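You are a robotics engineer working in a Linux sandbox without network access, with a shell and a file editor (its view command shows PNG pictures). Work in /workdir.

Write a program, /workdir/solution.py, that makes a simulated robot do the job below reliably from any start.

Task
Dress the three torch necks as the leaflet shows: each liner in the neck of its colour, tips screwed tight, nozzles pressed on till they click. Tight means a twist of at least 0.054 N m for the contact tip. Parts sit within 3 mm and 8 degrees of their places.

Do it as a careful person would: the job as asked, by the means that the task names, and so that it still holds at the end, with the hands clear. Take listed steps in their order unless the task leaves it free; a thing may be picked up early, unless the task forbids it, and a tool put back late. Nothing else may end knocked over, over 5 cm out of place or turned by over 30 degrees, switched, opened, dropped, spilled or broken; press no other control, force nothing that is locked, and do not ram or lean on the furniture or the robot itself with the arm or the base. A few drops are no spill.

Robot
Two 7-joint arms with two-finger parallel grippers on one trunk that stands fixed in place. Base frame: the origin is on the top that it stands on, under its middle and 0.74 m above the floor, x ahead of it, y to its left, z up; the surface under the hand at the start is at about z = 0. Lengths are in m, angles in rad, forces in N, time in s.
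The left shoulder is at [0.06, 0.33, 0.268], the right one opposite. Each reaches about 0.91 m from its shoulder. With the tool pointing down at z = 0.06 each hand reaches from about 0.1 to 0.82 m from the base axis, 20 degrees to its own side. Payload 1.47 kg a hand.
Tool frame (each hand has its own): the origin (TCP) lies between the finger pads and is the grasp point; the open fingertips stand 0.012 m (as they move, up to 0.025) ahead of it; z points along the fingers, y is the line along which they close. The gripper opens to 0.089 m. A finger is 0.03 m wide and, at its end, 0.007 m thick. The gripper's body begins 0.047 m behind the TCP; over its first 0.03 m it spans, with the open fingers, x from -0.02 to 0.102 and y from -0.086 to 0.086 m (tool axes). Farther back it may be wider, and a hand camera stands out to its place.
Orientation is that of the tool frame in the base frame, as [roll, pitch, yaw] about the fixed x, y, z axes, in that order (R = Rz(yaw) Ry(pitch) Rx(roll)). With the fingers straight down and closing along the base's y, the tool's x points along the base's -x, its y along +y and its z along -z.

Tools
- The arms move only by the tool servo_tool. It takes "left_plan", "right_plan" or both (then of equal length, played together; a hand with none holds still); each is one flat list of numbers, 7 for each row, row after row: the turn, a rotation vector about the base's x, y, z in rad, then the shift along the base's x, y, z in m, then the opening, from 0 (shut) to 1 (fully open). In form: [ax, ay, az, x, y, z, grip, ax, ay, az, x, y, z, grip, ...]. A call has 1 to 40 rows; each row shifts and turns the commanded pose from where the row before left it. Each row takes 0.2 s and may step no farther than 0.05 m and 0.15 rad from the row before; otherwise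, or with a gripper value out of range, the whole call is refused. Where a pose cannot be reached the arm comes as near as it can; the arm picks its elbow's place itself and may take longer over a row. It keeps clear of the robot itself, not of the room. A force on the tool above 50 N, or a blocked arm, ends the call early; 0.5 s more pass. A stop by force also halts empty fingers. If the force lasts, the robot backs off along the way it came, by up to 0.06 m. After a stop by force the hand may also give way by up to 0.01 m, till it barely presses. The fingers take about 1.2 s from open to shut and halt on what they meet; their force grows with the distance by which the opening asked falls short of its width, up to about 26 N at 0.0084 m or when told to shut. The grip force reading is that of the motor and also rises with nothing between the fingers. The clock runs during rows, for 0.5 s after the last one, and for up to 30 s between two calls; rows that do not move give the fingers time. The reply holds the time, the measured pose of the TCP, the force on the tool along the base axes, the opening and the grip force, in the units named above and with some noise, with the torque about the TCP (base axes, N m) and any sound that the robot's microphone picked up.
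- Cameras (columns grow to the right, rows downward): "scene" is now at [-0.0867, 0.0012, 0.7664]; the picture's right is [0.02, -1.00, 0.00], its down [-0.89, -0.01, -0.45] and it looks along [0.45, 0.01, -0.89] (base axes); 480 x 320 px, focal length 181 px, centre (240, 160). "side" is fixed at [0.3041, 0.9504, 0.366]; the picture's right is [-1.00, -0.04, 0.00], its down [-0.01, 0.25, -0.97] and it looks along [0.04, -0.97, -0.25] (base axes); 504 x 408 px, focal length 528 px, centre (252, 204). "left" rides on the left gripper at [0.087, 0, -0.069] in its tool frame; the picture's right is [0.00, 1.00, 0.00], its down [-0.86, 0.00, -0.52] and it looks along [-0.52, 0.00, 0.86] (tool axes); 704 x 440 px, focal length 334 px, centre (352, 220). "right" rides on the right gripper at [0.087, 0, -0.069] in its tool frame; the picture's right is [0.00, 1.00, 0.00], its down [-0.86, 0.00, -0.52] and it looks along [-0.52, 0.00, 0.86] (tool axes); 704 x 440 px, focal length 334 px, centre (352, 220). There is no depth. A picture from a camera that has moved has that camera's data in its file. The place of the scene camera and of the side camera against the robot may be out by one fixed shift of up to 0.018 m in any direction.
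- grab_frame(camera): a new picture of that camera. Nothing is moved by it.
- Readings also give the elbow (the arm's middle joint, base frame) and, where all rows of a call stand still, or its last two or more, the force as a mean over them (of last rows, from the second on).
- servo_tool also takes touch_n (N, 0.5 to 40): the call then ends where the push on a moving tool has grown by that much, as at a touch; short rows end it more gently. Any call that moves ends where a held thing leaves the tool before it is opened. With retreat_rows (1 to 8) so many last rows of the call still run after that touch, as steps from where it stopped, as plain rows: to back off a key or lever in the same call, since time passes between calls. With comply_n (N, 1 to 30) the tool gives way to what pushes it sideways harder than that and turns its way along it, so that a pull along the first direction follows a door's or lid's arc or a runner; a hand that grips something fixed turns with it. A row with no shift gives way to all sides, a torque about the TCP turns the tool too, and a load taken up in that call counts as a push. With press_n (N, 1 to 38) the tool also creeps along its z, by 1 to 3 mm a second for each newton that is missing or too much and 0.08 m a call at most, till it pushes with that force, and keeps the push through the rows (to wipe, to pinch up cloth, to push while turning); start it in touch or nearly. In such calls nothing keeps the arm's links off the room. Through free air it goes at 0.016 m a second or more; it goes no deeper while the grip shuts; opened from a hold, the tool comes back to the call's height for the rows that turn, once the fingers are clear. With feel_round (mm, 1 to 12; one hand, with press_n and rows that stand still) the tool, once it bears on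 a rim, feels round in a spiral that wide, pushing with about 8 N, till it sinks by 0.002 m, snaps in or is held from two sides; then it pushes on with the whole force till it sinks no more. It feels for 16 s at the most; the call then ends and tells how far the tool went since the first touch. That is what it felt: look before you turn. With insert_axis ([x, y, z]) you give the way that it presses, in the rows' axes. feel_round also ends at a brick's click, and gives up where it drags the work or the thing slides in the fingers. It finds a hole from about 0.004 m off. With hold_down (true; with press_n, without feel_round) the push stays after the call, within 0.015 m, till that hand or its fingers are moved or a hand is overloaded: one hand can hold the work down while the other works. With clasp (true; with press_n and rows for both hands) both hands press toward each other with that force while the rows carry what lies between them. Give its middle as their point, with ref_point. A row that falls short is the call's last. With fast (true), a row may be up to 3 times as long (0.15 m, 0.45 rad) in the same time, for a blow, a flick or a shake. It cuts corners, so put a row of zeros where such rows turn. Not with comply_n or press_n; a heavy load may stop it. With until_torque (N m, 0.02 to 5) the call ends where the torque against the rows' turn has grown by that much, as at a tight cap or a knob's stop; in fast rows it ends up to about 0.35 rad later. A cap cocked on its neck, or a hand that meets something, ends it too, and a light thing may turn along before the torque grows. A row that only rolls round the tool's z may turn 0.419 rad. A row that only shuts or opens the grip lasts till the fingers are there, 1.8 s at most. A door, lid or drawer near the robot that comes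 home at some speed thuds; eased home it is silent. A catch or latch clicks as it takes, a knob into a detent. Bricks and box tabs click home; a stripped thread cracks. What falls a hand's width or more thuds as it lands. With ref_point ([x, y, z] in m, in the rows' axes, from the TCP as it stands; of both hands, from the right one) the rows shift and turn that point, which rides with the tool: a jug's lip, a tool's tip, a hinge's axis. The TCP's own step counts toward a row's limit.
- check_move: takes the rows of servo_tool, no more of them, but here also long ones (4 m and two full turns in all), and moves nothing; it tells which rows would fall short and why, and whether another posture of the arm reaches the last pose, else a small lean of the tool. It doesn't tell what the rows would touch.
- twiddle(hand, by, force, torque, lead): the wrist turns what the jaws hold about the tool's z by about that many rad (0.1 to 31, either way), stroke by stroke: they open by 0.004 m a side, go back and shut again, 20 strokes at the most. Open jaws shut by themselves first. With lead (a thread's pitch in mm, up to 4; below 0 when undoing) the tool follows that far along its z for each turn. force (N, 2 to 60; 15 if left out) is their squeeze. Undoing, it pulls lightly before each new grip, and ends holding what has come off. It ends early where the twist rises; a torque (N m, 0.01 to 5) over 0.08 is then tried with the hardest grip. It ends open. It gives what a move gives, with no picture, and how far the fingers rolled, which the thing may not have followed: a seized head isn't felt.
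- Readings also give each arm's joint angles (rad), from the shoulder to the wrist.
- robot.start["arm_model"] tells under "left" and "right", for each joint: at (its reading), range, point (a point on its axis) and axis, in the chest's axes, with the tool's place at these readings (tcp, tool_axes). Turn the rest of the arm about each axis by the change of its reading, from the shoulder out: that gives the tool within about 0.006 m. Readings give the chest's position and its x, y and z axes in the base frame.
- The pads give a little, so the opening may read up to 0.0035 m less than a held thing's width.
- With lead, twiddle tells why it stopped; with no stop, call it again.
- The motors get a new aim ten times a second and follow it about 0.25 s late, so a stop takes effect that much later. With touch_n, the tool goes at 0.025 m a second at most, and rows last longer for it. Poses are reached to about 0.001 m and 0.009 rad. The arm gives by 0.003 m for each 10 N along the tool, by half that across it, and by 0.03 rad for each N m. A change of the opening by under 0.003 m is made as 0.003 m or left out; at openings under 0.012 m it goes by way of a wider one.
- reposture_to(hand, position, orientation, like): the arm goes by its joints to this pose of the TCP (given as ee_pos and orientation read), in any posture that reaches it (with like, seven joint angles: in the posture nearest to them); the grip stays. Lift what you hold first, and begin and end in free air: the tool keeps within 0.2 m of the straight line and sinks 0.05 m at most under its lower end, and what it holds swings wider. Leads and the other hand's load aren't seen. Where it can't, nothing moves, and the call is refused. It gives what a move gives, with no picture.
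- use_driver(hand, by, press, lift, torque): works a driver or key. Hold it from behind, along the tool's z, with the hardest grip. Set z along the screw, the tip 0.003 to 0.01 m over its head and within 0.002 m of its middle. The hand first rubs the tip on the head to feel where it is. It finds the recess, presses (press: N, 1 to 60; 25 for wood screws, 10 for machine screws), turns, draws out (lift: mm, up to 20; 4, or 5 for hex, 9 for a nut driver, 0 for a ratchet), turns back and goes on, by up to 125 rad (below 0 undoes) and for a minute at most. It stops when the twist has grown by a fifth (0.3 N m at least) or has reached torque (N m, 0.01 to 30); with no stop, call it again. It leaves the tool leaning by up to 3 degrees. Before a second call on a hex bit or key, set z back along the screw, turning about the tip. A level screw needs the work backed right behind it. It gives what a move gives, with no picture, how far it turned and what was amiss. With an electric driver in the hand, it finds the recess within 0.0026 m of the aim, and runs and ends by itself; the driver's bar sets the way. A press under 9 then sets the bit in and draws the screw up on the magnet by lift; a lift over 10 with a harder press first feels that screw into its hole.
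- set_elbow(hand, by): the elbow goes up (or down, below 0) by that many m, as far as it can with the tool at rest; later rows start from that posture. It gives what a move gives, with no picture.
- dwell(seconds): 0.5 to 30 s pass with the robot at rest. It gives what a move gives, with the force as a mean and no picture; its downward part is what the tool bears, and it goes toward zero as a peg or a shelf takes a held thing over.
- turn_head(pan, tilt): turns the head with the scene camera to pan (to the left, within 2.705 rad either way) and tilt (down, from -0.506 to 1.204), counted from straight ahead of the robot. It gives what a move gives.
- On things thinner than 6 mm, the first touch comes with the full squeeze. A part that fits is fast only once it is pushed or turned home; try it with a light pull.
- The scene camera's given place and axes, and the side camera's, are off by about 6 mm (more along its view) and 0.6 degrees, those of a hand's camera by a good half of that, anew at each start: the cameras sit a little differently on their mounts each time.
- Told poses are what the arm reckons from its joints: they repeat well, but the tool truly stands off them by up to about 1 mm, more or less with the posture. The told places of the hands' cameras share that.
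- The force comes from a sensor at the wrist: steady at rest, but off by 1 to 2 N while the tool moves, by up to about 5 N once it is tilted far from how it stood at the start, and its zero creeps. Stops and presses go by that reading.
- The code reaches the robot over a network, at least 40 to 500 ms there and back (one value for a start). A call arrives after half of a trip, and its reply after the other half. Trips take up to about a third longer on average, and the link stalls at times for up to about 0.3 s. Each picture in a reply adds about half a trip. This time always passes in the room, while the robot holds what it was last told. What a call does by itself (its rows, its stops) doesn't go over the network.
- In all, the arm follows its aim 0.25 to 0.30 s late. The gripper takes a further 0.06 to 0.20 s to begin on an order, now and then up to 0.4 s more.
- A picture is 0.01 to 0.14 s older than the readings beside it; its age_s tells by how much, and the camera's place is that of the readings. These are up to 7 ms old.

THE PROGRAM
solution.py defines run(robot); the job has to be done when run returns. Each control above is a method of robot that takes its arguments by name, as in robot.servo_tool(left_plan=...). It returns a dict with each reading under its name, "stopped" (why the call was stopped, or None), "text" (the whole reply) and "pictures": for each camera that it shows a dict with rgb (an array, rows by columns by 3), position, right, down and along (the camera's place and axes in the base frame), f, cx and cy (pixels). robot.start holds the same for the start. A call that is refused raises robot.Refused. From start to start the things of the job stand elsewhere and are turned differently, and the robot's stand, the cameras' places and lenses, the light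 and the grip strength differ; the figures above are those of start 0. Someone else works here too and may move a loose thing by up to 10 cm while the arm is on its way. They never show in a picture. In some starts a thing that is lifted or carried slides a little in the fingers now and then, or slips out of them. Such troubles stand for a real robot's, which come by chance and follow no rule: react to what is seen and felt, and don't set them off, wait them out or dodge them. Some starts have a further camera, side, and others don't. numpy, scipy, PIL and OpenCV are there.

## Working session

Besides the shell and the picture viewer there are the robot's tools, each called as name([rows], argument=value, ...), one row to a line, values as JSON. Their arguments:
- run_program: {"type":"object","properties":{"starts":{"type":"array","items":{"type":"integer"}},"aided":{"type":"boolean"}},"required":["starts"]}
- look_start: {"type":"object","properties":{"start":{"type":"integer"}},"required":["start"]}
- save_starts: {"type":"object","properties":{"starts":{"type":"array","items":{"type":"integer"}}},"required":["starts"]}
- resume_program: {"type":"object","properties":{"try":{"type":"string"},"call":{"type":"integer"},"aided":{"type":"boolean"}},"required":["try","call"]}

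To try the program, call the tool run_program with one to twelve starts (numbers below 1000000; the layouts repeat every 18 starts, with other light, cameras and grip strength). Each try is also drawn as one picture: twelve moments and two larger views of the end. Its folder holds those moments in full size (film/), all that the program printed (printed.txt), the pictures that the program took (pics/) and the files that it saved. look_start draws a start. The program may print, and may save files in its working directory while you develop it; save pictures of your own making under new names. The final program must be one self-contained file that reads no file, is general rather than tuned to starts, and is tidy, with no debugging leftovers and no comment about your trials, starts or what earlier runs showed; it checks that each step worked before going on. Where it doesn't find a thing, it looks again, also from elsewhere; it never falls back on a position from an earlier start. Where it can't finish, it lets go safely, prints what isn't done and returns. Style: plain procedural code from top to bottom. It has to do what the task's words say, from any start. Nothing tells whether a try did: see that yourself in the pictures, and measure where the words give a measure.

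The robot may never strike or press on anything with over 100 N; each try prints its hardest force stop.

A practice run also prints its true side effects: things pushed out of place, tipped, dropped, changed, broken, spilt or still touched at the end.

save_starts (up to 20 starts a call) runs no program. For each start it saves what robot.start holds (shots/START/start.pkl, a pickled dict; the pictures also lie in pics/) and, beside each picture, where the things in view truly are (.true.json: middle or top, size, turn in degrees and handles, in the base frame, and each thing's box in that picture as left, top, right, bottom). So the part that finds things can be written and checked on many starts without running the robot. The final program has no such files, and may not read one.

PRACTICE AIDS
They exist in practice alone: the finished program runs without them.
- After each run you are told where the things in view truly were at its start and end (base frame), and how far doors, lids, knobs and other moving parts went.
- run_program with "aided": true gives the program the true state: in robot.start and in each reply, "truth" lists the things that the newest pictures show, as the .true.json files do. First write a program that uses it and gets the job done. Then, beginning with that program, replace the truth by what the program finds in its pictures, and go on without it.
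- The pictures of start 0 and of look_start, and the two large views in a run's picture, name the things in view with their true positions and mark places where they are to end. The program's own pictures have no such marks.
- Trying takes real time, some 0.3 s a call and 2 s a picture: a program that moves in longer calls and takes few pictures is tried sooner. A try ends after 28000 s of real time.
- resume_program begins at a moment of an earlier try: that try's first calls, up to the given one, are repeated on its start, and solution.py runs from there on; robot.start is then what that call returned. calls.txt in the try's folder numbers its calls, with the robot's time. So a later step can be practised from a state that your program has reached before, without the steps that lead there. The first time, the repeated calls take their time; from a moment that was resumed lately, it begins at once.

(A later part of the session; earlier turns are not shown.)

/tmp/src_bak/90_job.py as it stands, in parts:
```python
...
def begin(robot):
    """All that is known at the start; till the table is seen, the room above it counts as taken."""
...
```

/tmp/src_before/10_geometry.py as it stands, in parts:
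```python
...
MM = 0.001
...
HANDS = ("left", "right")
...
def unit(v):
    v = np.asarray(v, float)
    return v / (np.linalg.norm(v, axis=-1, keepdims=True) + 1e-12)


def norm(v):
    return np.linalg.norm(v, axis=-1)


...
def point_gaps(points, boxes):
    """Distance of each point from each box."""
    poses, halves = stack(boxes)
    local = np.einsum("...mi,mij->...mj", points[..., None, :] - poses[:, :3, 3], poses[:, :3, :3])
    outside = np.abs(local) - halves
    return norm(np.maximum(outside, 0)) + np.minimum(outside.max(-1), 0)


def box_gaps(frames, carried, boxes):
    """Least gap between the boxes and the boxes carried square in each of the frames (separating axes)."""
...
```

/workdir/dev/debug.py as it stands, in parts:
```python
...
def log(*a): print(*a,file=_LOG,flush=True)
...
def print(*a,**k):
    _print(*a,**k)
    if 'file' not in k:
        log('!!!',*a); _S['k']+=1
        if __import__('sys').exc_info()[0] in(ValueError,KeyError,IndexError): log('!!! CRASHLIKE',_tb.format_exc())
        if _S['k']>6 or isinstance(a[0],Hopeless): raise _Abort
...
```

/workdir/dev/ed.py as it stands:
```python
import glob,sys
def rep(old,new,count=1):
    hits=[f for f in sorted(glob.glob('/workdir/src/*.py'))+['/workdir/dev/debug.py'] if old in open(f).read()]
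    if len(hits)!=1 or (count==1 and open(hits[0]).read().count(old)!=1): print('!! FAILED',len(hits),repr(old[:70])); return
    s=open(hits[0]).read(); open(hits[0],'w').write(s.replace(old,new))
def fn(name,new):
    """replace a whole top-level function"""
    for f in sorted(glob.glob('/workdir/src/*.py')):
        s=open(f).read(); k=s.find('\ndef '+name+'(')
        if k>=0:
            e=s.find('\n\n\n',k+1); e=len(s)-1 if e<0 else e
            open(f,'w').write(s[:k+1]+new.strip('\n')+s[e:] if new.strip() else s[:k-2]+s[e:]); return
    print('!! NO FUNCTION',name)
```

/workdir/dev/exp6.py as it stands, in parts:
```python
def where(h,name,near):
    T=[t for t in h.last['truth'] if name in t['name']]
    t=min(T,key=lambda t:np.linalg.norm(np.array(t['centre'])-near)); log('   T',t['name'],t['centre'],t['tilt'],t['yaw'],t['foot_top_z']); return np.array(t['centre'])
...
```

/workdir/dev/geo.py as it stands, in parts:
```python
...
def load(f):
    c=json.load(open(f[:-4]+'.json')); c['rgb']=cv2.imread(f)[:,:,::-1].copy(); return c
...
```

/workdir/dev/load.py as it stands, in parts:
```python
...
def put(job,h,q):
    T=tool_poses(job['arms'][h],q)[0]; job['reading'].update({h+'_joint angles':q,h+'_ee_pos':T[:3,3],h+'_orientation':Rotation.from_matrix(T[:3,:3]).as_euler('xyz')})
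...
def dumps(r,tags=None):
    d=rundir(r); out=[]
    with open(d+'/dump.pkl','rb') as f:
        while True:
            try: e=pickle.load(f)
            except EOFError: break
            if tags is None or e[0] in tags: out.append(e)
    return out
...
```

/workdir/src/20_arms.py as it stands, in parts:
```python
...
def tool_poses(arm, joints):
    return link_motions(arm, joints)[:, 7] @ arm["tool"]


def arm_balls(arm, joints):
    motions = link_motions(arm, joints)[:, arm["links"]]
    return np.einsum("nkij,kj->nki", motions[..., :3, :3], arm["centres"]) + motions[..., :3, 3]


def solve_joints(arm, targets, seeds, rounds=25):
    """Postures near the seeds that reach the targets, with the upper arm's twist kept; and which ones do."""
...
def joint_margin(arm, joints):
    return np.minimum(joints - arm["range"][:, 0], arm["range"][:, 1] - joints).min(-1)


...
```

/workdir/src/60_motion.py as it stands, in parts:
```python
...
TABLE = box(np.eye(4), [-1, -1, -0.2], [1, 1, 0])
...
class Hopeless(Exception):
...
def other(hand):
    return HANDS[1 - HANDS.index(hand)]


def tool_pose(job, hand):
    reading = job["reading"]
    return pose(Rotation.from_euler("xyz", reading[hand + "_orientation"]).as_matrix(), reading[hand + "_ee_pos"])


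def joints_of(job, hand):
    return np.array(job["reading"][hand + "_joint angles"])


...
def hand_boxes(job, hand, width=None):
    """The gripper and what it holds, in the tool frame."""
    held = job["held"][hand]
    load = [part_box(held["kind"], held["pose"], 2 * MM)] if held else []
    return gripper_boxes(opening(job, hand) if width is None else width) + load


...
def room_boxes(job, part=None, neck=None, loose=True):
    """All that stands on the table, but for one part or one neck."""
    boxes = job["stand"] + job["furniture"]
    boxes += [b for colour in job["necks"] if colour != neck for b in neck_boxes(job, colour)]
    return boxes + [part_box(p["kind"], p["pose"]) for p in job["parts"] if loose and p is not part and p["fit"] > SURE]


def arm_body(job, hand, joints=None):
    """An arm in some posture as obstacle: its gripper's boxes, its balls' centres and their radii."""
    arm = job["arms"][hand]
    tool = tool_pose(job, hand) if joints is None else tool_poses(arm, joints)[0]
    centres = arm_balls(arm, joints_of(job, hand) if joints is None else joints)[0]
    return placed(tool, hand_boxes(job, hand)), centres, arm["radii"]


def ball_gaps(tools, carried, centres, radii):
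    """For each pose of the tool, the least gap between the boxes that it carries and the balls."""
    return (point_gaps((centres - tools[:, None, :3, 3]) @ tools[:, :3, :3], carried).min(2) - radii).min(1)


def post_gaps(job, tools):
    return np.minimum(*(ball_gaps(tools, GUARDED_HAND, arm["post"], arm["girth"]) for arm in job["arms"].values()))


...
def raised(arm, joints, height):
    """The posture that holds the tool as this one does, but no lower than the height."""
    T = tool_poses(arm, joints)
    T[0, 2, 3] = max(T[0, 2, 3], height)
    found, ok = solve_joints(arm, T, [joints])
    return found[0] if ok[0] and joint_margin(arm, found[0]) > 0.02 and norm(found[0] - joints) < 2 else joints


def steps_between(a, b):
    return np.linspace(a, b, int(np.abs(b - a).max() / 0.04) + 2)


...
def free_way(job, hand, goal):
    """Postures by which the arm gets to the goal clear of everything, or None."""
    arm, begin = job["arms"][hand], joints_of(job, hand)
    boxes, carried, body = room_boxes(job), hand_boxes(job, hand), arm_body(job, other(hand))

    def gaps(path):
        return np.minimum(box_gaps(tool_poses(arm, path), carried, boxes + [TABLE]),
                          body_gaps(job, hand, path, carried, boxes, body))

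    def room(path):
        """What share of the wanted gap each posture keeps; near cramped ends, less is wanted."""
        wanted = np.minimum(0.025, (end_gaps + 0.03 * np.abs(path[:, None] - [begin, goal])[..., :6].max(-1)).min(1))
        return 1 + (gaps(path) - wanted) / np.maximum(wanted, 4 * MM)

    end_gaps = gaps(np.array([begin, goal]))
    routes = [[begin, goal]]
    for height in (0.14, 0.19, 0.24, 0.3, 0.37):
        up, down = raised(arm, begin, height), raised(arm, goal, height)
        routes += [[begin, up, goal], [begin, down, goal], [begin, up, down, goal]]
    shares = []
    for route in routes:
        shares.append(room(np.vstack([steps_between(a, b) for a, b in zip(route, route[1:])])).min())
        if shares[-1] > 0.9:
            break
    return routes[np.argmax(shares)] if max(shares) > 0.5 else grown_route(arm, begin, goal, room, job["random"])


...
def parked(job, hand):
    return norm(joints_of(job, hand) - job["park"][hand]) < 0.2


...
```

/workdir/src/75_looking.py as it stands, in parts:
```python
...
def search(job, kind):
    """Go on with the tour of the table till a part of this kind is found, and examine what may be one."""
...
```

```bash
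cd /workdir && cat > dev/t.py <<'EOF'
exec(open('/workdir/dev/load.py').read())
def terms(job,hand,joints):
    boxes, carried, body = room_boxes(job), hand_boxes(job, hand), arm_body(job, other(hand))
    arm, (other_boxes, other_centres, other_radii) = job["arms"][hand], body
    tools, balls, radii, links = tool_poses(arm, joints), arm_balls(arm, joints), arm["radii"], arm["links"]
    moving, trunk = arm["real"] & (links >= 2), arm["real"] & (links <= 2)
    def apart(own, centres, sizes): return (norm(balls[:, own, None] - centres[..., None, :, :]) - radii[own, None] - sizes).min((1, 2))
    def from_boxes(own, others): return (point_gaps(balls[:, own], others).min(2) - radii[own]).min(1)
    D=apart(links >= 2, other_centres, other_radii); k=D.argmin(); M=norm(balls[k,:,None]-other_centres)-radii[:,None]-other_radii; M[links<2]=9; i,j=np.unravel_index(M.argmin(),M.shape)
    P=point_gaps(balls[:,moving],boxes+[TABLE])-radii[moving][:,None]; a,b,c=np.unravel_index(P.argmin(),P.shape)
    return dict(zip([f'room{np.where(moving)[0][b]}/{c}','obox',f'arm{i}-{j}','self','hand-arm','hand-trunk','post','hand-hand','hand-room'],[from_boxes(moving, boxes + [TABLE]), from_boxes(links >= 2, other_boxes),D,
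                   apart(links >= 5, balls[:, links <= 1], radii[links <= 1]) + 4 * MM, ball_gaps(tools, carried, other_centres, other_radii),
                   ball_gaps(tools, carried, balls[:, trunk], radii[trunk]), post_gaps(job, tools) + 1 * MM, box_gaps(tools, carried, other_boxes),box_gaps(tools, carried, boxes + [TABLE])]))
_g=grown_route; used=[0]
def grown_route(*a): used[0]+=1; return None
import collections; C=collections.Counter()
for r in sorted(glob.glob('/workdir/runs/038_*')):
    r=os.path.basename(r)
    for e in dumps(r,['dress']):
        job=e[2][0]
        for h in HANDS:
            if parked(job,h): continue
            used[0]=0; goal=job['park'][h]; free_way(job,h,goal); C['all']+=1
            if used[0]:
                C['grown']+=1; arm=job['arms'][h]; begin=joints_of(job,h); out=[]
                for route in ([begin,goal],[begin,raised(arm,begin,.37),goal]):
                    t=terms(job,h,np.vstack([steps_between(a,b) for a,b in zip(route,route[1:])]))
                    out.append({k:int(v.min()*1e3) for k,v in t.items() if v.min()<.013})
                print(r,e[1],h,e[2][1:],begin.round(1),out)
print(C)
EOF
OMP_NUM_THREADS=1 python3 dev/t.py | cut -c1-260
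```

```text
038_start104 217 left ['diffuser', 'blue'] [0.5 0.4 0.  1.6 0.6 1.6 0.9] [{'room23/29': 9}, {'room23/29': 11, 'hand-arm': 6}]
038_start104 327 left ['tip', 'blue'] [0.8 1.  0.  0.5 0.3 2.1 0.7] [{'room23/29': -60, 'hand-room': -66}, {'room23/29': -60, 'hand-room': -66}]
038_start104 327 right ['tip', 'blue'] [ 0.8 -0.5  0.   2.7 -0.3  1.  -1.5] [{'obox': -21, 'arm21-21': 11, 'hand-arm': -9, 'hand-hand': -44, 'hand-room': 11}, {'hand-arm': 8, 'hand-hand': 0, 'hand-room': 11}]
038_start104 395 left ['tip', 'red'] [ 0.5 -0.3  0.4  2.4  0.1  1.1 -0.2] [{'hand-hand': -30}, {'hand-hand': 9}]
038_start104 395 right ['tip', 'red'] [0.6 0.6 0.  1.  0.3 1.9 0.7] [{'room23/29': -26, 'hand-room': -25}, {'room23/29': -26, 'hand-room': -25}]
038_start104 460 left ['tip', 'yellow'] [0.5 0.5 0.  1.4 0.5 1.8 0.7] [{'room23/29': -14, 'hand-room': 10}, {'room23/29': -16, 'hand-room': 7}]
038_start104 521 left ['nozzle', 'blue'] [ 0.5  0.2  0.7  1.9 -0.2  1.1 -1.2] [{'obox': 1, 'hand-arm': 1, 'hand-hand': -54}, {'hand-arm': -3, 'hand-hand': 10}]
038_start104 521 right ['nozzle', 'blue'] [ 0.1  0.6  0.6  1.4 -0.   2.   0.4] [{'room23/29': -7, 'hand-room': -31}, {'room23/29': -8, 'arm13-23': 9}]
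038_start105 184 left ['ring', 'yellow'] [0.6 0.9 0.  0.9 0.6 1.9 0.9] [{'room23/29': -20, 'hand-room': -5}, {'room23/29': -20, 'hand-room': -5}]
038_start106 355 left ['tip', 'blue'] [0.6 0.8 0.  0.9 0.4 2.  0.6] [{'room23/29': -8, 'hand-room': 10}, {'room23/29': -8, 'hand-room': 10}]
038_start106 483 right ['tip', 'yellow'] [0.4 0.7 0.  1.  0.5 1.9 0.8] [{'room23/29': -6, 'hand-room': 1}, {'room23/29': -6, 'hand-room': 1}]
038_start106 542 right ['nozzle', 'blue'] [ 0.5  0.7 -0.   0.9  0.3  2.   0.5] [{'room23/29': 6}, {'room23/29': 6}]
038_start107 295 left ['tip', 'blue'] [ 1.1  0.5  0.   1.5 -0.2  1.1 -1.8] [{'hand-hand': -10, 'hand-room': 12}, {'arm23-15': -24, 'hand-arm': -13, 'hand-room': 12}]
038_start107 496 left ['nozzle', 'blue'] [ 0.8  0.6  0.5  1.3 -0.3  1.3 -1.3] [{'hand-hand': -14}, {'hand-hand': -14}]
038_start108 250 right ['diffuser', 'red'] [0.6 0.8 0.  0.9 0.5 1.8 0.9] [{'room23/29': -12, 'hand-room': -9}, {'room23/29': -12, 'hand-room': -9}]
038_start108 430 right ['tip', 'yellow'] [0.4 0.8 0.1 1.  0.5 1.9 0.8] [{'room23/29': -7, 'hand-room': 4}, {'room23/29': -7, 'hand-room': 4}]
038_start109 268 left ['diffuser', 'red'] [ 1.  -0.2  0.   2.4  0.   0.9 -1.2] [{'obox': -46, 'arm21-22': -82, 'hand-arm': -76, 'hand-hand': -70, 'hand-room': 11}, {'arm21-17': -24, 'hand-arm': -73, 'hand-hand': -21, 'hand-room': 11}]
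038_start109 268 right ['diffuser', 'red'] [ 0.3  1.   1.2  1.1 -0.5  2.2  0.7] [{'room23/29': -59, 'hand-room': -50}, {'room23/29': -59, 'hand-room': -50}]
038_start109 308 left ['diffuser', 'yellow'] [ 0.8  0.9 -0.   0.8  0.4  2.   0.6] [{'room23/29': -96, 'hand-room': -78}, {'room23/29': -96, 'hand-room': -78}]
038_start109 308 right ['diffuser', 'yellow'] [ 1.  -0.5  0.   2.7 -0.2  1.  -1.3] [{'obox': -6, 'hand-arm': -16, 'hand-hand': -55, 'hand-room': 12}, {'hand-arm': 8, 'hand-hand': 10, 'hand-room': 12}]
038_start109 343 left ['tip', 'blue'] [0.7 0.6 0.  1.1 0.4 1.7 1. ] [{'room23/29': -62, 'hand-room': -71}, {'room23/29': -62, 'hand-room': -71}]
038_start109 408 left ['tip', 'red'] [ 0.8 -0.3  0.3  2.3  0.1  1.1 -1.6] [{'obox': -29, 'arm21-21': -15, 'hand-arm': -50, 'hand-hand': -64}, {'arm21-17': 9, 'hand-arm': -25, 'hand-hand': -28}]
038_start109 408 right ['tip', 'red'] [ 0.5  0.8  0.6  0.9 -0.1  2.1  0.5] [{'room23/29': -78, 'hand-room': -56}, {'room23/29': -78, 'hand-room': -56}]
038_start109 473 left ['tip', 'yellow'] [ 0.6  0.   0.6  2.1  0.   1.1 -0.8] [{'obox': -63, 'arm22-21': -43, 'hand-arm': -24, 'hand-hand': -59, 'hand-room': 12}, {'arm21-17': -52, 'hand-arm': -50, 'hand-hand': -45}]
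038_start109 473 right ['tip', 'yellow'] [0.7 0.4 0.  1.4 0.1 1.9 0.2] [{'room23/29': -12, 'hand-room': -8}, {'room23/29': -15, 'hand-room': -12}]
038_start109 552 left ['nozzle', 'blue'] [0.7 0.6 0.  1.1 0.4 1.7 1. ] [{'room23/29': -63, 'hand-room': -72}, {'room23/29': -63, 'hand-room': -72}]
038_start109 689 left ['nozzle', 'yellow'] [0.8 0.9 0.1 0.8 0.4 2.1 0.7] [{'room23/29': -94, 'hand-room': -78}, {'room23/29': -94, 'hand-room': -78}]
038_start109 689 right ['nozzle', 'yellow'] [ 0.9 -0.6 -0.   2.6 -0.   1.1 -2. ] [{'obox': 10, 'hand-arm': -3, 'hand-hand': -40}, {'hand-hand': 4}]
038_start110 189 left ['ring', 'red'] [ 1.  -0.5  0.   2.7 -0.2  1.  -1.2] [{'obox': -19, 'arm21-21': 5, 'hand-arm': -17, 'hand-hand': -54, 'hand-room': 11}, {'hand-arm': 4, 'hand-hand': 8, 'hand-room': 10}]
038_start110 189 right ['ring', 'red'] [0.8 0.8 0.  1.  0.4 2.  0.6] [{'room23/29': -85, 'hand-room': -67}, {'room23/29': -85, 'hand-room': -67}]
038_start110 397 left ['tip', 'blue'] [0.8 0.8 0.  1.  0.4 2.  0.6] [{'room23/29': -83, 'hand-room': -66}, {'room23/29': -83, 'hand-room': -66}]
038_start110 397 right ['tip', 'blue'] [ 1.2 -0.5  0.   2.7 -0.5  1.  -1.2] [{'obox': -12, 'arm21-21': 11, 'hand-arm': -11, 'hand-hand': -58, 'hand-room': 12}, {'hand-hand': 7, 'hand-room': 12}]
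038_start110 477 right ['tip', 'red'] [0.6 0.4 0.  1.5 0.5 1.7 0.8] [{'room23/29': -35, 'hand-room': -33}, {'room23/29': -35, 'hand-room': -19}]
038_start110 541 right ['tip', 'yellow'] [0.7 0.7 0.  1.2 0.3 2.  0.5] [{'room23/29': -70, 'hand-room': -45}, {'room23/29': -70, 'hand-room': -45}]
038_start110 617 left ['nozzle', 'blue'] [ 0.6 -0.   0.5  2.1  0.   1.1 -1.2] [{'obox': -37, 'arm22-21': 6, 'hand-arm': -9, 'hand-hand': -55}, {'arm22-16': -5, 'hand-arm': -23, 'hand-hand': -29}]
038_start110 617 right ['nozzle', 'blue'] [0.6 0.3 0.  1.5 0.2 1.8 0.3] [{'room23/29': -11, 'hand-room': -6}, {'room23/29': -12, 'hand-room': -8}]
038_start111 468 right ['tip', 'yellow'] [0.4 0.7 0.  1.  0.2 2.  0.5] [{'room23/29': 10}, {'room23/29': 10}]
038_start111 579 left ['nozzle', 'blue'] [ 0.6  0.3  0.5  1.8 -0.2  1.1 -0.9] [{'hand-arm': 7, 'hand-hand': -31}, {'arm22-15': 10, 'hand-arm': -36}]
038_start111 579 right ['nozzle', 'blue'] [ 0.1  0.8  0.6  1.  -0.2  2.1  0.4] [{'room23/29': 0}, {'room23/29': 0}]
038_start112 217 left ['diffuser', 'blue'] [0.8 0.8 0.  1.  0.4 2.  0.6] [{'room23/29': -85, 'hand-room': -68}, {'room23/29': -85, 'hand-room': -68}]
038_start112 217 right ['diffuser', 'blue'] [ 1.1 -0.5 -0.   2.7 -0.2  0.9 -1.4] [{'obox': -15, 'arm21-21': 11, 'hand-arm': -10, 'hand-hand': -54, 'hand-room': 12}, {'hand-hand': 5, 'hand-room': 9}]
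038_start112 315 left ['tip', 'blue'] [0.8 0.8 0.  1.  0.4 2.  0.6] [{'room23/29': -85, 'hand-room': -67}, {'room23/29': -85, 'hand-room': -67}]
038_start112 315 right ['tip', 'blue'] [ 1.1 -0.5  0.   2.7 -0.2  1.  -1.3] [{'obox': -11, 'arm21-21': 11, 'hand-arm': -14, 'hand-hand': -60, 'hand-room': 11}, {'hand-arm': 8, 'hand-hand': 8, 'hand-room': 12}]
038_start112 478 left ['tip', 'yellow'] [0.7 0.7 0.  1.1 0.3 2.  0.5] [{'room23/29': -70, 'hand-room': -45}, {'room23/29': -70, 'hand-room': -45}]
038_start112 478 right ['tip', 'yellow'] [ 0.5 -0.4  0.5  2.4  0.2  1.1  0.9] [{'obox': 11, 'hand-arm': -11, 'hand-hand': -35}, {'hand-arm': 8, 'hand-hand': 12}]
038_start112 568 left ['nozzle', 'blue'] [0.7 0.6 0.  1.1 0.3 1.9 0.8] [{'room23/29': -58, 'hand-room': -62}, {'room23/29': -76, 'hand-room': -81}]
038_start112 637 right ['nozzle', 'red'] [0.6 0.3 0.  1.6 0.6 1.6 0.8] [{'room23/29': -13, 'hand-room': -19}, {'room23/29': -10, 'hand-room': 0}]
038_start113 334 left ['tip', 'blue'] [0.6 0.8 0.  1.  0.5 1.8 0.9] [{'room23/29': -11, 'hand-room': -32}, {'room23/29': -11, 'hand-room': -32}]
038_start114 362 right ['tip', 'red'] [0.4 0.4 0.  1.5 0.4 1.8 0.6] [{'room23/29': 5, 'hand-room': 3}, {'room23/29': 5}]
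038_start114 421 right ['tip', 'yellow'] [ 0.2  0.6  0.5  1.2 -0.   2.   0.5] [{'room23/29': -18, 'hand-room': -8}, {'room23/29': -24, 'arm13-23': -4, 'hand-room': 3}]
038_start115 234 left ['diffuser', 'blue'] [0.6 0.5 0.  1.5 0.5 1.7 0.8] [{'room23/29': 0, 'hand-room': -37}, {'room23/29': 0}]
038_start115 485 right ['tip', 'yellow'] [ 0.6  0.5 -0.   1.2  0.3  1.9  0.6] [{'room23/29': -11, 'hand-room': -7}, {'room23/29': -20, 'hand-room': -17}]
038_start115 568 left ['nozzle', 'blue'] [ 0.7  0.9 -0.   0.6  0.4  2.1  0.8] [{'room23/29': -53, 'hand-room': -54}, {'room23/29': -53, 'hand-room': -54}]
Counter({'all': 348, 'grown': 53})
```

```bash
cd /workdir && cat src/50_room.py | sed -n 60,127p; cat > dev/t2.py <<'EOF'
exec(open('/workdir/dev/load.py').read())
job=dumps('038_start110',['dress'])[5][2][0]
for k,(T,h) in enumerate(room_boxes(job)):
    if 19<k<36: print(k,(T[:3,3]*1e3).round(),(h*1e3).round(),T[:3,0].round(2))
EOF
OMP_NUM_THREADS=1 python3 dev/t2.py
```

```text
    """The plate, the bar and the three pipes, on that side of the row of necks where the bar is seen."""
    feet = np.array(list(necks.values()))
    row = np.linalg.svd(feet - feet.mean(0))[2][0]
    top = grid([0.036, 0.041], np.linspace(-0.11, 0.11, 12), [0.034]).reshape(-1, 3)
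    T = max((pose(frame(Z, side * np.cross(row, Z)), feet.mean(0)) for side in (1, -1)),
            key=lambda T: colour_at(views, "paper", apply(T, top)).mean())
    bolts = [box(T @ pose(p=[x, y, 0]), [-0.007, -0.007, 0], [0.007, 0.007, 0.013])
             for x, y in product((-0.014, 0.05), (-0.126, 0.126))]
    pipes = [box(pose(T[:3, :3], foot), [-0.009, -0.013, 0], [0.038, 0.013, 0.07]) for foot in feet]
    plate, bar = box(T, [-0.025, -0.137, 0], [0.061, 0.137, 0.008]), box(T, [-0.007, -0.12, 0], [0.046, 0.12, 0.034])
    return [plate, bar] + bolts + pipes


def bound_boxes(centre):
    """Around the table that has this centre: the wall behind it, the room at its sides, and its edges."""
    corners = [([0.375, -1.4, 0], [1, 1.4, 1.5]), ([-2, -1.4, -0.01], [-0.4, 1.4, 0])]
    corners += [([-1, side * y, -0.01], [1, side * 1.4, z]) for side in (1, -1) for y, z in ((0.635, 0), (0.7, 0.2))]
    return [box(pose(p=centre), low, high) for low, high in corners]


def find_rectangle(views, colour, face, half, margin, starts):
    """Where a flat face of one colour stands: the pose of its foot on the table, or None.

    `face` is the pose of its middle over that foot; the search begins at the rows of x, y and heading in `starts`.
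    """
    steps = np.linspace(-0.94, 0.94, 12)
    rim = np.vstack([grid(steps, [-1, 1], [0]).reshape(-1, 3), grid([-1, 1], steps, [0]).reshape(-1, 3)])
    outward = np.trunc(rim)
    rim = rim * [*half, 0]
    outlines = [apply(face, points) for points in (0.6 * rim, rim - margin * outward, rim + margin * outward)]

    def score(rows):
        along = heading(rows[:, 2])[:, None]
        feet, across = rows[:, None] * [1, 1, 0], np.cross(Z, along)
        core, inner, outer = (feet + p[:, :1] * along + p[:, 1:2] * across + p[:, 2:] * Z for p in outlines)
        return (0.5 * colour_at(views, colour, core)
                + colour_at(views, colour, inner) - colour_at(views, "table", inner)
                - colour_at(views, colour, outer) + 0.5 * colour_at(views, "table", outer)).mean(1)

    def edges(view, T):
        seen = in_sight(view, apply(T, rim))
        return rim[seen], np.cross(Z, outward)[seen]

    def foot(row):
        return pose(turn(row[2] * Z), row * [1, 1, 0])

    row, fit = climb(score, starts, [3 * margin, 3 * margin, 0.15], 7, 200)
    items = [(view, edges, lambda x: foot(row + x) @ face) for view in views]
    return foot(row + fit_edges(items, [margin, margin, 0.03], (8, 5, 3, 2))[0]) if fit > 0.5 else None


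def find_block(views):
    """The wooden block that holds the liners, as a box."""
    plan = table_plan(BLOCK_TOP)[::4, ::4]
    spots = np.vstack([plan[colour_at(views, "wood", plan) > 0.55], np.zeros(3)])
    starts = [(x, y, bearing) for x, y, _ in spots for bearing in np.arange(0, np.pi, 0.26)]
    T = find_rectangle(views, "wood", pose(p=BLOCK_TOP * Z), (0.075, 0.016), 0.004, starts)
    return None if T is None else box(T, [-0.076, -0.017, 0], [0.076, 0.017, BLOCK_TOP])


def find_leaflet(views):
    """The standing leaflet, as a slab behind its face."""
    lean = pose(turn((LEAFLET_LEAN - np.pi / 2) * Y))
    starts = grid(np.arange(0.2, 0.75, 0.03), np.arange(-0.45, 0.5, 0.06), np.linspace(-0.8, 0.8, 7)).reshape(-1, 3)
    face = lean @ pose(p=LEAFLET_SLANT / 2 * X)
    T = find_rectangle(views, "paper", face, (LEAFLET_SLANT / 2, LEAFLET_HALF), 0.008, starts)
    side = LEAFLET_HALF + 0.006
    return None if T is None else box(T @ lean, [-0.004, -side, -0.17], [LEAFLET_SLANT + 0.008, side, 0.004])
20 [258.   0.   4.] [ 43. 137.   4.] [ 1. -0.  0.]
21 [259.   0.  17.] [ 26. 120.  17.] [ 1. -0.  0.]
22 [ 226. -126.    6.] [7. 7. 6.] [ 1. -0.  0.]
23 [226. 126.   6.] [7. 7. 6.] [ 1. -0.  0.]
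24 [ 290. -126.    6.] [7. 7. 6.] [ 1. -0.  0.]
25 [290. 126.   6.] [7. 7. 6.] [ 1. -0.  0.]
26 [254.  85.  35.] [24. 13. 35.] [ 1. -0.  0.]
27 [254.   0.  35.] [24. 13. 35.] [ 1. -0.  0.]
28 [254. -85.  35.] [24. 13. 35.] [ 1. -0.  0.]
29 [927.   0. 750.] [ 312. 1400.  750.] [1. 0. 0.]
30 [-960.    0.   -5.] [ 800. 1400.    5.] [1. 0. 0.]
31 [ 240. 1018.   -5.] [1000.  382.    5.] [1. 0. 0.]
32 [ 240. 1050.   95.] [1000.  350.  105.] [1. 0. 0.]
33 [  240. -1017.    -5.] [1000.  382.    5.] [1. 0. 0.]
34 [  240. -1050.    95.] [1000.  350.  105.] [1. 0. 0.]
35 [571.  96.  93.] [159. 216.  87.] [ 0.49 -0.08  0.87]
```

```bash
cd /workdir && cat src/75_looking.py
```

```text
# ---------------------------------------------------------------- looking

# The first look round with the left hand: point looked at, the camera's bearing, rise and distance, and the opening.
SURVEY = [((0.42, 0.30), 0.0, 1.4, 0.46, OPEN), ((0.36, 0.08), 1.2, 1.25, 0.48, 0.045),
          ((0.12, 0.12), 0.0, 1.1, 0.5, 0.03), ((0.25, 0.42), -0.7, 1.2, 0.48, OPEN)]


def snap(job, hand):
    """A picture from a hand's camera, with the shapes of the robot that may hide things in it."""
    picture = job["robot"].grab_frame(camera=hand)["pictures"][hand]
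    job["ahead"][hand].append(apply(inverse(tool_pose(job, hand) @ CAMERA), np.array(picture["position"]))[2])
    view = make_view(picture, np.median(job["ahead"][hand]), opening(job, hand))
    view["hand"] = hand
    view["boxes"] = (placed(view["tool"], gripper_boxes(view["width"])[:7])
                     + placed(tool_pose(job, other(hand)), gripper_boxes(opening(job, other(hand)))))
    view["balls"] = [(centre, size + 8 * MM) for name, arm in job["arms"].items()
                     for centre, size, link, real
                     in zip(arm_balls(arm, joints_of(job, name))[0], arm["radii"], arm["links"], arm["real"])
                     if real and (link < 5 or name != hand)]
    return view


def prepare(job, view, boxes):
    """Give a view its camera's true place and tint, and the boxes that hide things in it."""
    view["camera"], view["tint"] = view["tool"] @ job["mounts"][view["hand"]], job["tints"].get(view["hand"])
    view["depth"] = depth_picture(view, view["boxes"] + boxes, view["balls"])
    return view


def look(job, hand, neck=None):
    return prepare(job, snap(job, hand), room_boxes(job, neck=neck, loose=False))


def looking_pose(point, bearing, rise, distance):
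    """The tool's pose in which its camera looks at the point from this side, this steeply and from this far."""
    along = -np.cos(rise) * heading(bearing) - np.sin(rise) * Z
    return pose(frame(along, np.cross(heading(bearing), Z)), point - distance * along) @ inverse(CAMERA)


def hidden_share(eyes, probes, boxes, balls):
    """For each eye, the share of the probe points that it can't see."""
    directions, distances = unit(probes - eyes[:, None]), norm(probes - eyes[:, None])
    nearest = np.min([box_hits(eyes[:, None], directions, T, half) for T, half in boxes], axis=0)
    hidden = nearest < distances - 1 * MM
    for centre, size in balls:
        along = ((centre - eyes)[:, None] * directions).sum(-1)
        hidden |= (along > 0) & (along < distances) & (norm(centre - eyes)[:, None] ** 2 - along ** 2 < size ** 2)
    return hidden.mean(1)


def go_to_best(job, hand, targets, postures, costs):
    """Take the arm to the cheapest target that it has a free way to; the target's index."""
    for _ in range(4):
        k = costs.argmin()
        route = np.isfinite(costs[k]) and free_way(job, hand, postures[k])
        if route:
            follow_route(job, hand, route, targets[k])
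            return k
        costs = np.where(norm(postures - postures[k]) < 0.5, np.inf, costs)
    raise Trouble(f"the {hand} arm finds no place to work from")


def rate_looks(job, hand, probes, rises, distances, liking, body, neck=None, sweep=()):
    """Poses from which a camera sees the probes, with postures and costs; `liking` rates the lines of sight."""
    point, boxes = probes.mean(0), room_boxes(job) + list(sweep)
    rows = list(product(np.arange(0, 2 * np.pi, np.pi / 12), rises, distances))
    targets = np.array([looking_pose(point, *row) for row in rows])
    eyes = (targets @ CAMERA)[:, :3, 3]
    screens = room_boxes(job, neck=neck, loose=False) + body[0]
    costs = (8 * hidden_share(eyes, probes, screens, zip(*body[1:])) + liking(unit(eyes - point))
             + [0.4 * rises.index(rise) + 0.6 * distances.index(distance) for _, rise, distance in rows])
    return (targets, *rate_poses(job, hand, targets, costs, np.zeros(3), OPEN_GRIPPER, boxes, body, clear=0.012))


def look_at(job, point, distances=(0.22, 0.28, 0.35), shun=(), neck=None):
    """A view of the place from whichever hand has the best one, and not along the shunned lines of sight."""
    probes = point + np.vstack([0.02 * heading(np.arange(6.0)), np.zeros(3)])
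    plans = {}
    for hand in HANDS:
        body = arm_body(job, other(hand), job["park"][other(hand)])
        plans[hand] = rate_looks(job, hand, probes, (1.0, 1.25, 0.75), distances, lambda sights: sum(
            (4 * ramp(sights @ sight, 0.7, 1) for sight in shun), 0 * sights[:, 0]), body, neck)
    hand = min(HANDS, key=lambda hand: plans[hand][2].min())
    park(job, other(hand))
    go_to_best(job, hand, *plans[hand])
    set_grip(job, hand, OPEN)
    return look(job, hand, neck)


def survey(job):
    """Calibrate the hand cameras, and find the necks, the things around them and the parts."""
    views = []
    for shift in ((0, 0), (-0.05, 0.06), (0.03, -0.08)):
        for hand in HANDS:
            arm, side = job["arms"][hand], np.sign(job["arms"][hand]["foot"][1])
            park(job, other(hand))
            for spot, bearing, rise, distance, width in SURVEY:
                point = np.append(np.add(spot, shift) * [1, side], 0)
                target = looking_pose(point, side * bearing, rise, distance)[None]
                joints, reached = solve_joints(arm, target, elbow_up_seeds(arm, target, 0))
                route = reached[0] and joint_margin(arm, joints[0]) > 0.02 and free_way(job, hand, joints[0])
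                if route:
                    follow_route(job, hand, route, target[0])
                    set_grip(job, hand, width)
                    views.append(snap(job, hand))
            own = [dict(view, camera=view["tool"] @ CAMERA) for view in views if view["hand"] == hand]
            job["mounts"][hand] = camera_mount(own)[0]
            job["tints"][hand] = table_tint([prepare(job, view, job["stand"]) for view in own])
        ready = [prepare(job, dict(view), job["stand"]) for view in views]
        necks, block, leaflet = find_necks(ready), find_block(ready), find_leaflet(ready)
        if necks and block and leaflet:
            break
    if not necks:
        raise Trouble("the necks aren't to be seen")
    centre = np.mean(list(necks.values()), axis=0)
    leaflet = leaflet or box(pose(p=centre), [0.13, -0.4, 0], [0.5, 0.4, 0.3])
    fixture = fixture_boxes(ready, necks)
    job["necks"], job["block"], job["plate"] = necks, block, fixture[0]
    job["ledges"] = [fixture[:2]] + [[block]] * bool(block)
    job["furniture"] = fixture + bound_boxes(centre) + [leaflet] + [block] * bool(block)
    for view in ready:
        update_parts(job, prepare(job, view, room_boxes(job, loose=False)))


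# ---------------------------------------------------------------- keeping track of the loose parts

def evidence(fit):
    return 0.55 * float(ramp(fit, 0.2, 0.8))


def update_parts(job, view):
    """Let a view confirm, move, add or strike off parts; a part's "fit" is how far it is believed in."""
    known = [(part["kind"], part["pose"]) for part in job["parts"]]
    found = [(fit, kind, T) for fit, kind, T in detect_parts(view, job["block"], job["plate"], known)
             if unit(eye(view) - middle(kind, T))[2] > np.interp(norm(eye(view) - T[:3, 3]), [0.2, 0.26], [0.25, 0.5])]
    for part in job["parts"]:
        kind, centre = part["kind"], middle(part["kind"], part["pose"])
        away, part["seen"] = norm(centre - eye(view)), 0.0
        same = [entry for entry in found
                if entry[1] == kind and norm(middle(kind, entry[2]) - centre) < 0.008 + 0.2 * length(kind)]
        if same:
            fit, _, T = same[0]
            found = [entry for entry in found if entry is not same[0]]
            part["fit"], part["seen"] = 1 - (1 - part["fit"]) * (1 - evidence(fit)), fit
            detail = fit * unit(eye(view) - centre)[2] / away
            if detail > 0.8 * part["detail"] or (away < 0.22 and fit > 0.6):
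                part["pose"], part["detail"] = T, detail
        elif away < 0.6 and eye(view)[2] > 0.55 * away:
            corners = grid([-1, 1], [-1, 1], [0.5, 1]).reshape(-1, 3) * [radius(kind), radius(kind), length(kind)]
            if in_sight(view, apply(part["pose"], corners)).mean() > 0.8:
                if part["fit"] >= SURE:
                    note_loss(job, kind, centre)
                part["fit"] *= 0.2 if away < 0.35 else 0.6
    job["parts"] = [part for part in job["parts"] if part["fit"] > 0.07]
    for fit, kind, T in found:
        detail = 0.7 * fit / norm(T[:3, 3] - eye(view))
        job["parts"].append({"kind": kind, "pose": T, "fit": evidence(fit), "seen": fit, "detail": detail})
    for part in sorted(job["parts"], key=lambda part: part["seen"]):
        better = [entry for entry in job["parts"] if entry["seen"] > max(0.5, part["seen"])]
        if any(overlap(part["kind"], part["pose"], entry["kind"], entry["pose"]) for entry in better):
            forget(job, part)


def forget(job, part):
    job["parts"] = [entry for entry in job["parts"] if entry is not part]


def examine(job, part):
    """Look at a doubtful part from two sides, and either learn how it lies or strike it off."""
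    kind, centre = part["kind"], middle(part["kind"], part["pose"])
    views = [look_at(job, centre)]
    views.append(look_at(job, centre, shun=[unit(eye(views[0]) - centre)]))
    for view in views:
        update_parts(job, view)
    T, fit = free_fit(views, kind, part["pose"])
    for resting, _, U in [follow(views, kind, U) for U in (part["pose"], nearest_rest(kind, T))]:
        T = U if resting > fit - 0.08 else T
    rivals = [entry for entry in job["parts"] if entry is not part and overlap(kind, T, entry["kind"], entry["pose"])]
    forget(job, part)
    if fit > max([0.35] + [entry["seen"] for entry in rivals if entry["kind"] != kind]):
        for entry in rivals:
            forget(job, entry)
        job["parts"].append(dict(part, pose=T, fit=0.9, detail=fit / 0.22, examined=True))


def believed(job, kind):
    return [part for part in job["parts"] if part["kind"] == kind and part["fit"] > SURE]


def note_loss(job, kind, place):
    job["lost"].insert(0, (kind, place * [1, 1, 0]))
    job["tours"].pop(kind, None)


def search_tour(job, kind):
    """Places to look at, nearest to where such parts were lost first; each with its number of views and its ledges."""
    centre = job["necks"]["red"]
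    lost = np.array([place for name, place in job["lost"] if name == kind][:3] or [centre])
    table = centre + grid(np.arange(-0.32, 0.3, 0.15), np.arange(-0.54, 0.55, 0.155), [0.01]).reshape(-1, 3)
    stops = [(0.2 * bool(k) - 0.1, place, 3, []) for k, place in enumerate(lost)] + [(0, spot, 1, []) for spot in table]
    stops += [(0.1, ledges[-1][0][:3, 3], 3, ledges) for ledges in job["ledges"]]
    return [stop[1:] for stop in sorted(stops, key=lambda stop: stop[0] + norm(lost - stop[1]).min())]


def suspect(job, fit, kind, T):
    """Note a part that is yet to be confirmed, unless one is known in that place."""
    if not any(part["kind"] == kind and overlap(kind, T, kind, part["pose"]) for part in job["parts"]):
        job["parts"].append({"kind": kind, "pose": T, "fit": 0.35, "seen": fit, "detail": fit / 0.4})


def scan(job, kind, spot, count, ledges):
    """Look at a place from several sides, till a part of this kind shows."""
    views = []
    while len(views) < count and not believed(job, kind):
        shun = [unit(eye(view) - spot) for view in views] or [unit(job["random"].normal(size=3) + Z)]
        views.append(look_at(job, spot, (0.3, 0.36, 0.24), shun))
        update_parts(job, views[-1])
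        for fit, _, T in standing_nozzles(views[-1]) if kind == "nozzle" else []:
            if fit > 0.45:
                suspect(job, fit, kind, T)
    if ledges and len(views) == count:
        fit, T = sift(views, kind, ledges)
        if fit > 0.3:
            job["parts"].append({"kind": kind, "pose": T, "fit": 0.4, "seen": fit, "detail": fit / 0.3})


def search(job, kind):
    """Go on with the tour of the table till a part of this kind is found, and examine what may be one."""
    if kind not in job["tours"]:
        job["tours"][kind] = search_tour(job, kind) * 2
    tour, spot, least = job["tours"][kind], np.zeros(3), 0.25
    while tour and not believed(job, kind):
        doubtful = [part for part in job["parts"] if part["kind"] == kind and part["fit"] > least
                    and part.get("due", 0) <= job["scans"]]
        try:
            if doubtful:
                part = max(doubtful, key=lambda part: part["fit"] - 0.5 * norm(part["pose"][:3, 3] - spot))
                part["due"], least = job["scans"] + 4, 0.25
                examine(job, part)
            else:
                spot, least, job["scans"] = tour[0][0], 0, job["scans"] + 1
                scan(job, kind, *tour.pop(0))
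        except Trouble:
            make_safe(job)
```

```bash
cd /workdir && cat > dev/t2.py <<'EOF'
exec(open('/workdir/dev/load.py').read())
import collections; C=collections.Counter()
def drawn(arm,joints,height,reach):
    T = tool_poses(arm, joints); out=(T[0,:3,3]-arm['foot'])*[1,1,0]
    T[0,:3,3]-=unit(out)*max(0,norm(out)-reach); T[0,2,3]=max(T[0,2,3],height)
    found, ok = solve_joints(arm, T, [joints])
    return found[0] if ok[0] and joint_margin(arm, found[0]) > 0.02 and norm(found[0] - joints) < 2.5 else joints
R=[]
def grown_route(arm,begin,goal,room,random):
    res={}
    def sc(route): return room(np.vstack([steps_between(a,b) for a,b in zip(route,route[1:])])).min()
    for hgt,reach in product((.24,.3,.37,.45),(.5,.42,.33)):
        d=drawn(arm,begin,hgt,reach); res[('d',hgt,reach)]=max(sc([begin,d,goal]),sc([begin,raised(arm,begin,hgt),d,goal]))
        res[('d1',hgt,reach)]=sc([begin,d,goal])
    res['tuck']=sc([begin,np.r_[begin[0],goal[1:6],begin[6]],goal])
    res['swing']=sc([begin,np.r_[goal[0],begin[1:]],goal])
    R.append(res); return None
for r in sorted(glob.glob('/workdir/runs/038_*')):
    r=os.path.basename(r)
    for e in dumps(r,['dress']):
        job=e[2][0]
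        far=max(HANDS,key=lambda h:norm(tool_pose(job,h)[:3,3]-job['arms'][h]['foot']))
        if not parked(job,far): free_way(job,far,job['park'][far])
print(len(R))
for k in R[0]: print(k,sum(r[k]>.5 for r in R),sum(r[k]>.9 for r in R))
print('any',sum(max(r.values())>.5 for r in R))
EOF
OMP_NUM_THREADS=1 python3 dev/t2.py
```

```text
37
('d', 0.24, 0.5) 10 7
('d1', 0.24, 0.5) 10 7
('d', 0.24, 0.42) 10 3
('d1', 0.24, 0.42) 10 3
('d', 0.24, 0.33) 12 4
('d1', 0.24, 0.33) 11 4
('d', 0.3, 0.5) 10 7
('d1', 0.3, 0.5) 9 7
('d', 0.3, 0.42) 9 5
('d1', 0.3, 0.42) 8 5
('d', 0.3, 0.33) 9 6
('d1', 0.3, 0.33) 9 4
('d', 0.37, 0.5) 9 5
('d1', 0.37, 0.5) 9 5
('d', 0.37, 0.42) 11 5
('d1', 0.37, 0.42) 10 5
('d', 0.37, 0.33) 12 4
('d1', 0.37, 0.33) 9 4
('d', 0.45, 0.5) 2 1
('d1', 0.45, 0.5) 2 1
('d', 0.45, 0.42) 18 10
('d1', 0.45, 0.42) 18 10
('d', 0.45, 0.33) 17 11
('d1', 0.45, 0.33) 16 10
tuck 31 24
swing 0 0
any 34
```

```bash
cd /workdir && cat > dev/e.py <<'EOF'
exec(open('/workdir/dev/ed.py').read())
rep('''    routes = [[begin, goal]]
    for height in (0.14, 0.19, 0.24, 0.3, 0.37):
        up, down = raised(arm, begin, height), raised(arm, goal, height)
        routes += [[begin, up, goal], [begin, down, goal], [begin, up, down, goal]]
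    shares = []
''','''    lifts = [(raised(arm, begin, height), raised(arm, goal, height)) for height in (0.14, 0.19, 0.24, 0.3, 0.37)]
    tucks = [(np.r_[begin[0], job["park"][hand][1:6], begin[6]], np.r_[goal[0], job["park"][hand][1:6], goal[6]])]
    routes, shares = [[begin, goal]], []
    for first, last in lifts + tucks:
        routes += [[begin, first, goal], [begin, last, goal], [begin, first, last, goal]]
''')
EOF
python3 dev/e.py
cat > dev/t2.py <<'EOF'
exec(open('/workdir/dev/load.py').read())
import collections; C=collections.Counter()
_g=grown_route
def grown_route(arm,*a):
    r=_g(arm,*a); C['grown']+=1
    if r: print('  top',tool_poses(arm,np.array(r))[:,2,3].max().round(2),len(r))
    return r
for r in sorted(glob.glob('/workdir/runs/038_*')):
    r=os.path.basename(r)
    for e in dumps(r,['dress']):
        job=e[2][0]
        far=max(HANDS,key=lambda h:norm(tool_pose(job,h)[:3,3]-job['arms'][h]['foot']))
        if not parked(job,far):
            q=joints_of(job,far); free_way(job,far,job['park'][far]); C['all']+=1
            put(job,far,job['park'][far]); free_way(job,far,q); C['all']+=1
print(C)
EOF
OMP_NUM_THREADS=1 python3 dev/t2.py
```

```text
  top 0.69 3
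  top 0.68 3
  top 0.62 4
  top 0.34 3
  top 0.36 3
  top 0.4 3
  top 0.47 3
  top 0.56 3
  top 0.49 3
  top 0.36 3
  top 0.35 5
  top 0.6 3
Counter({'all': 336, 'grown': 12})
```

```bash
cd /workdir && python3 - <<'EOF'
import re,glob,collections
W=collections.defaultdict(list)
for f in sorted(glob.glob('/workdir/runs/03[58]_*/log.txt')):
    L=open(f).read().split('=====')
    for seg in L[1:]:
        kind=seg.split()[0] if seg.split()[1]!='liner' else 'liner'
        ls=[l for l in seg.split('\n') if l.startswith('   lift')]
        if not ls: continue
        m=re.search(r'lift (\S+) \| truth d=\[([^\]]*)\] tilt (\S+)',ls[-1])
        if m:
            d=[float(x) for x in m.group(2).split()]; t=float(m.group(3)); t=min(t,180-t)
            W[kind].append((t,(d[0]**2+d[1]**2)**.5,d[2],f[14:27],m.group(1),'snap' in seg,'rose to the torque' in seg))
for k,v in W.items():
    print(k,len(v),'tilts',sorted([x[0] for x in v])[-8:],'xy',[round(x,1) for x in sorted(x[1] for x in v)[-4:]],'dz',sorted(x[2] for x in v)[-4:], 'snap',sum(x[5] for x in v),'torque',sum(x[6] for x in v))
for x in sorted(W['nozzle'])[-6:]: print(x)
EOF
grep -h "twidd" runs/038_start10[45]/log.txt | cut -c1-420 | head -6
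```

```text
liner 69 tilts [0.0, 0.0, 0.0, 0.0, 0.0, 0.0, 90.0, 90.0] xy [2.0, 2.1, 36.6, 101.7] dz [0.0, 0.0, 0.0, 0.0] snap 0 torque 0
ring 66 tilts [0.0, 0.0, 0.0, 0.0, 0.0, 0.0, 0.0, 0.0] xy [1.9, 2.0, 2.5, 2.7] dz [0.0, 0.0, 0.0, 0.0] snap 0 torque 0
diffuser 66 tilts [0.0, 0.0, 0.0, 0.0, 0.0, 0.0, 0.0, 0.0] xy [2.0, 2.1, 2.6, 2.6] dz [0.0, 0.0, 0.0, 0.0] snap 0 torque 0
tip 66 tilts [0.0, 0.0, 0.0, 0.0, 0.0, 0.0, 0.0, 0.0] xy [1.8, 1.9, 2.0, 2.1] dz [0.4, 0.4, 0.4, 0.4] snap 0 torque 66
nozzle 66 tilts [3.0, 3.0, 3.0, 3.0, 3.0, 3.0, 5.0, 6.0] xy [2.8, 2.9, 3.0, 3.6] dz [1.0, 1.0, 1.0, 1.0] snap 66 torque 0
(3.0, 2.1095023109728985, 0.0, '038_start109/', '1.1', True, False)
(3.0, 2.1213203435596424, 0.0, '038_start111/', '0.2', True, False)
(3.0, 2.209072203437452, 0.0, '035_start99/l', '0.9', True, False)
(3.0, 2.9154759474226504, 0.0, '038_start109/', '0.2', True, False)
(5.0, 3.640054944640259, 1.0, '035_start82/l', '0.3', True, False)
(6.0, 1.788854381999832, 1.0, '038_start104/', '1.9', True, False)
  390 twidd l 700.8 [290.5  34.4 158.3] F [0.8, 0.0, 0.3] Tz 0.01 w 0.0191 {'torque': 0.09} e [-1.3 -0.1 -4. ] [   5.   -6. -708.]  ['fingers rolled: 16.406', 'strokes: 6']
  391 twidd l 735.2 [290.5  34.2 157.9] F [0.6, 0.0, 0.2] Tz 0.02 w 0.0196 {'torque': 0.09} e [ 0.  -0.2 -0.4] [ -10.   -4. 2741.]  ['fingers rolled: 3.979', 'strokes: 4', 'stopped: the twist at the wrist rose to the torque asked for']
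  456 twidd r 917.2 [289.9 -49.8 157.6] F [-0.4, -0.7, 0.1] Tz -0.02 w 0.0196 {'torque': 0.09} e [ 3.1 -0.7 -3.9] [  -12.    -7. -2766.]  ['fingers rolled: 19.111', 'strokes: 8', 'stopped: the twist at the wrist rose to the torque asked for']
  516 twidd l 1073.7 [ 289.9 -135.5  158.1] F [0.3, -0.2, 0.5] Tz 0.01 w 0.0191 {'torque': 0.09} e [ 2.8  0.7 -3.1] [    9.    -1. -1056.]  ['fingers rolled: 16.755', 'strokes: 6']
  517 twidd l 1097.9 [ 289.5 -136.2  158. ] F [0.2, 0.1, 0.5] Tz 0.01 w 0.0187 {'torque': 0.09} e [-0.4 -0.7 -0.1] [ -10.  -15. 1537.]  ['fingers rolled: 2.548', 'strokes: 3', 'stopped: the twist at the wrist rose to the torque asked for']
  364 twidd l 625.9 [339.6 -64.8 159.2] F [0.1, 0.1, 0.5] Tz -0.01 w 0.0192 {'torque': 0.09} e [-0.2 -0.2 -2.8] [  -4.   -1. -707.]  ['fingers rolled: 16.406', 'strokes: 6']
```

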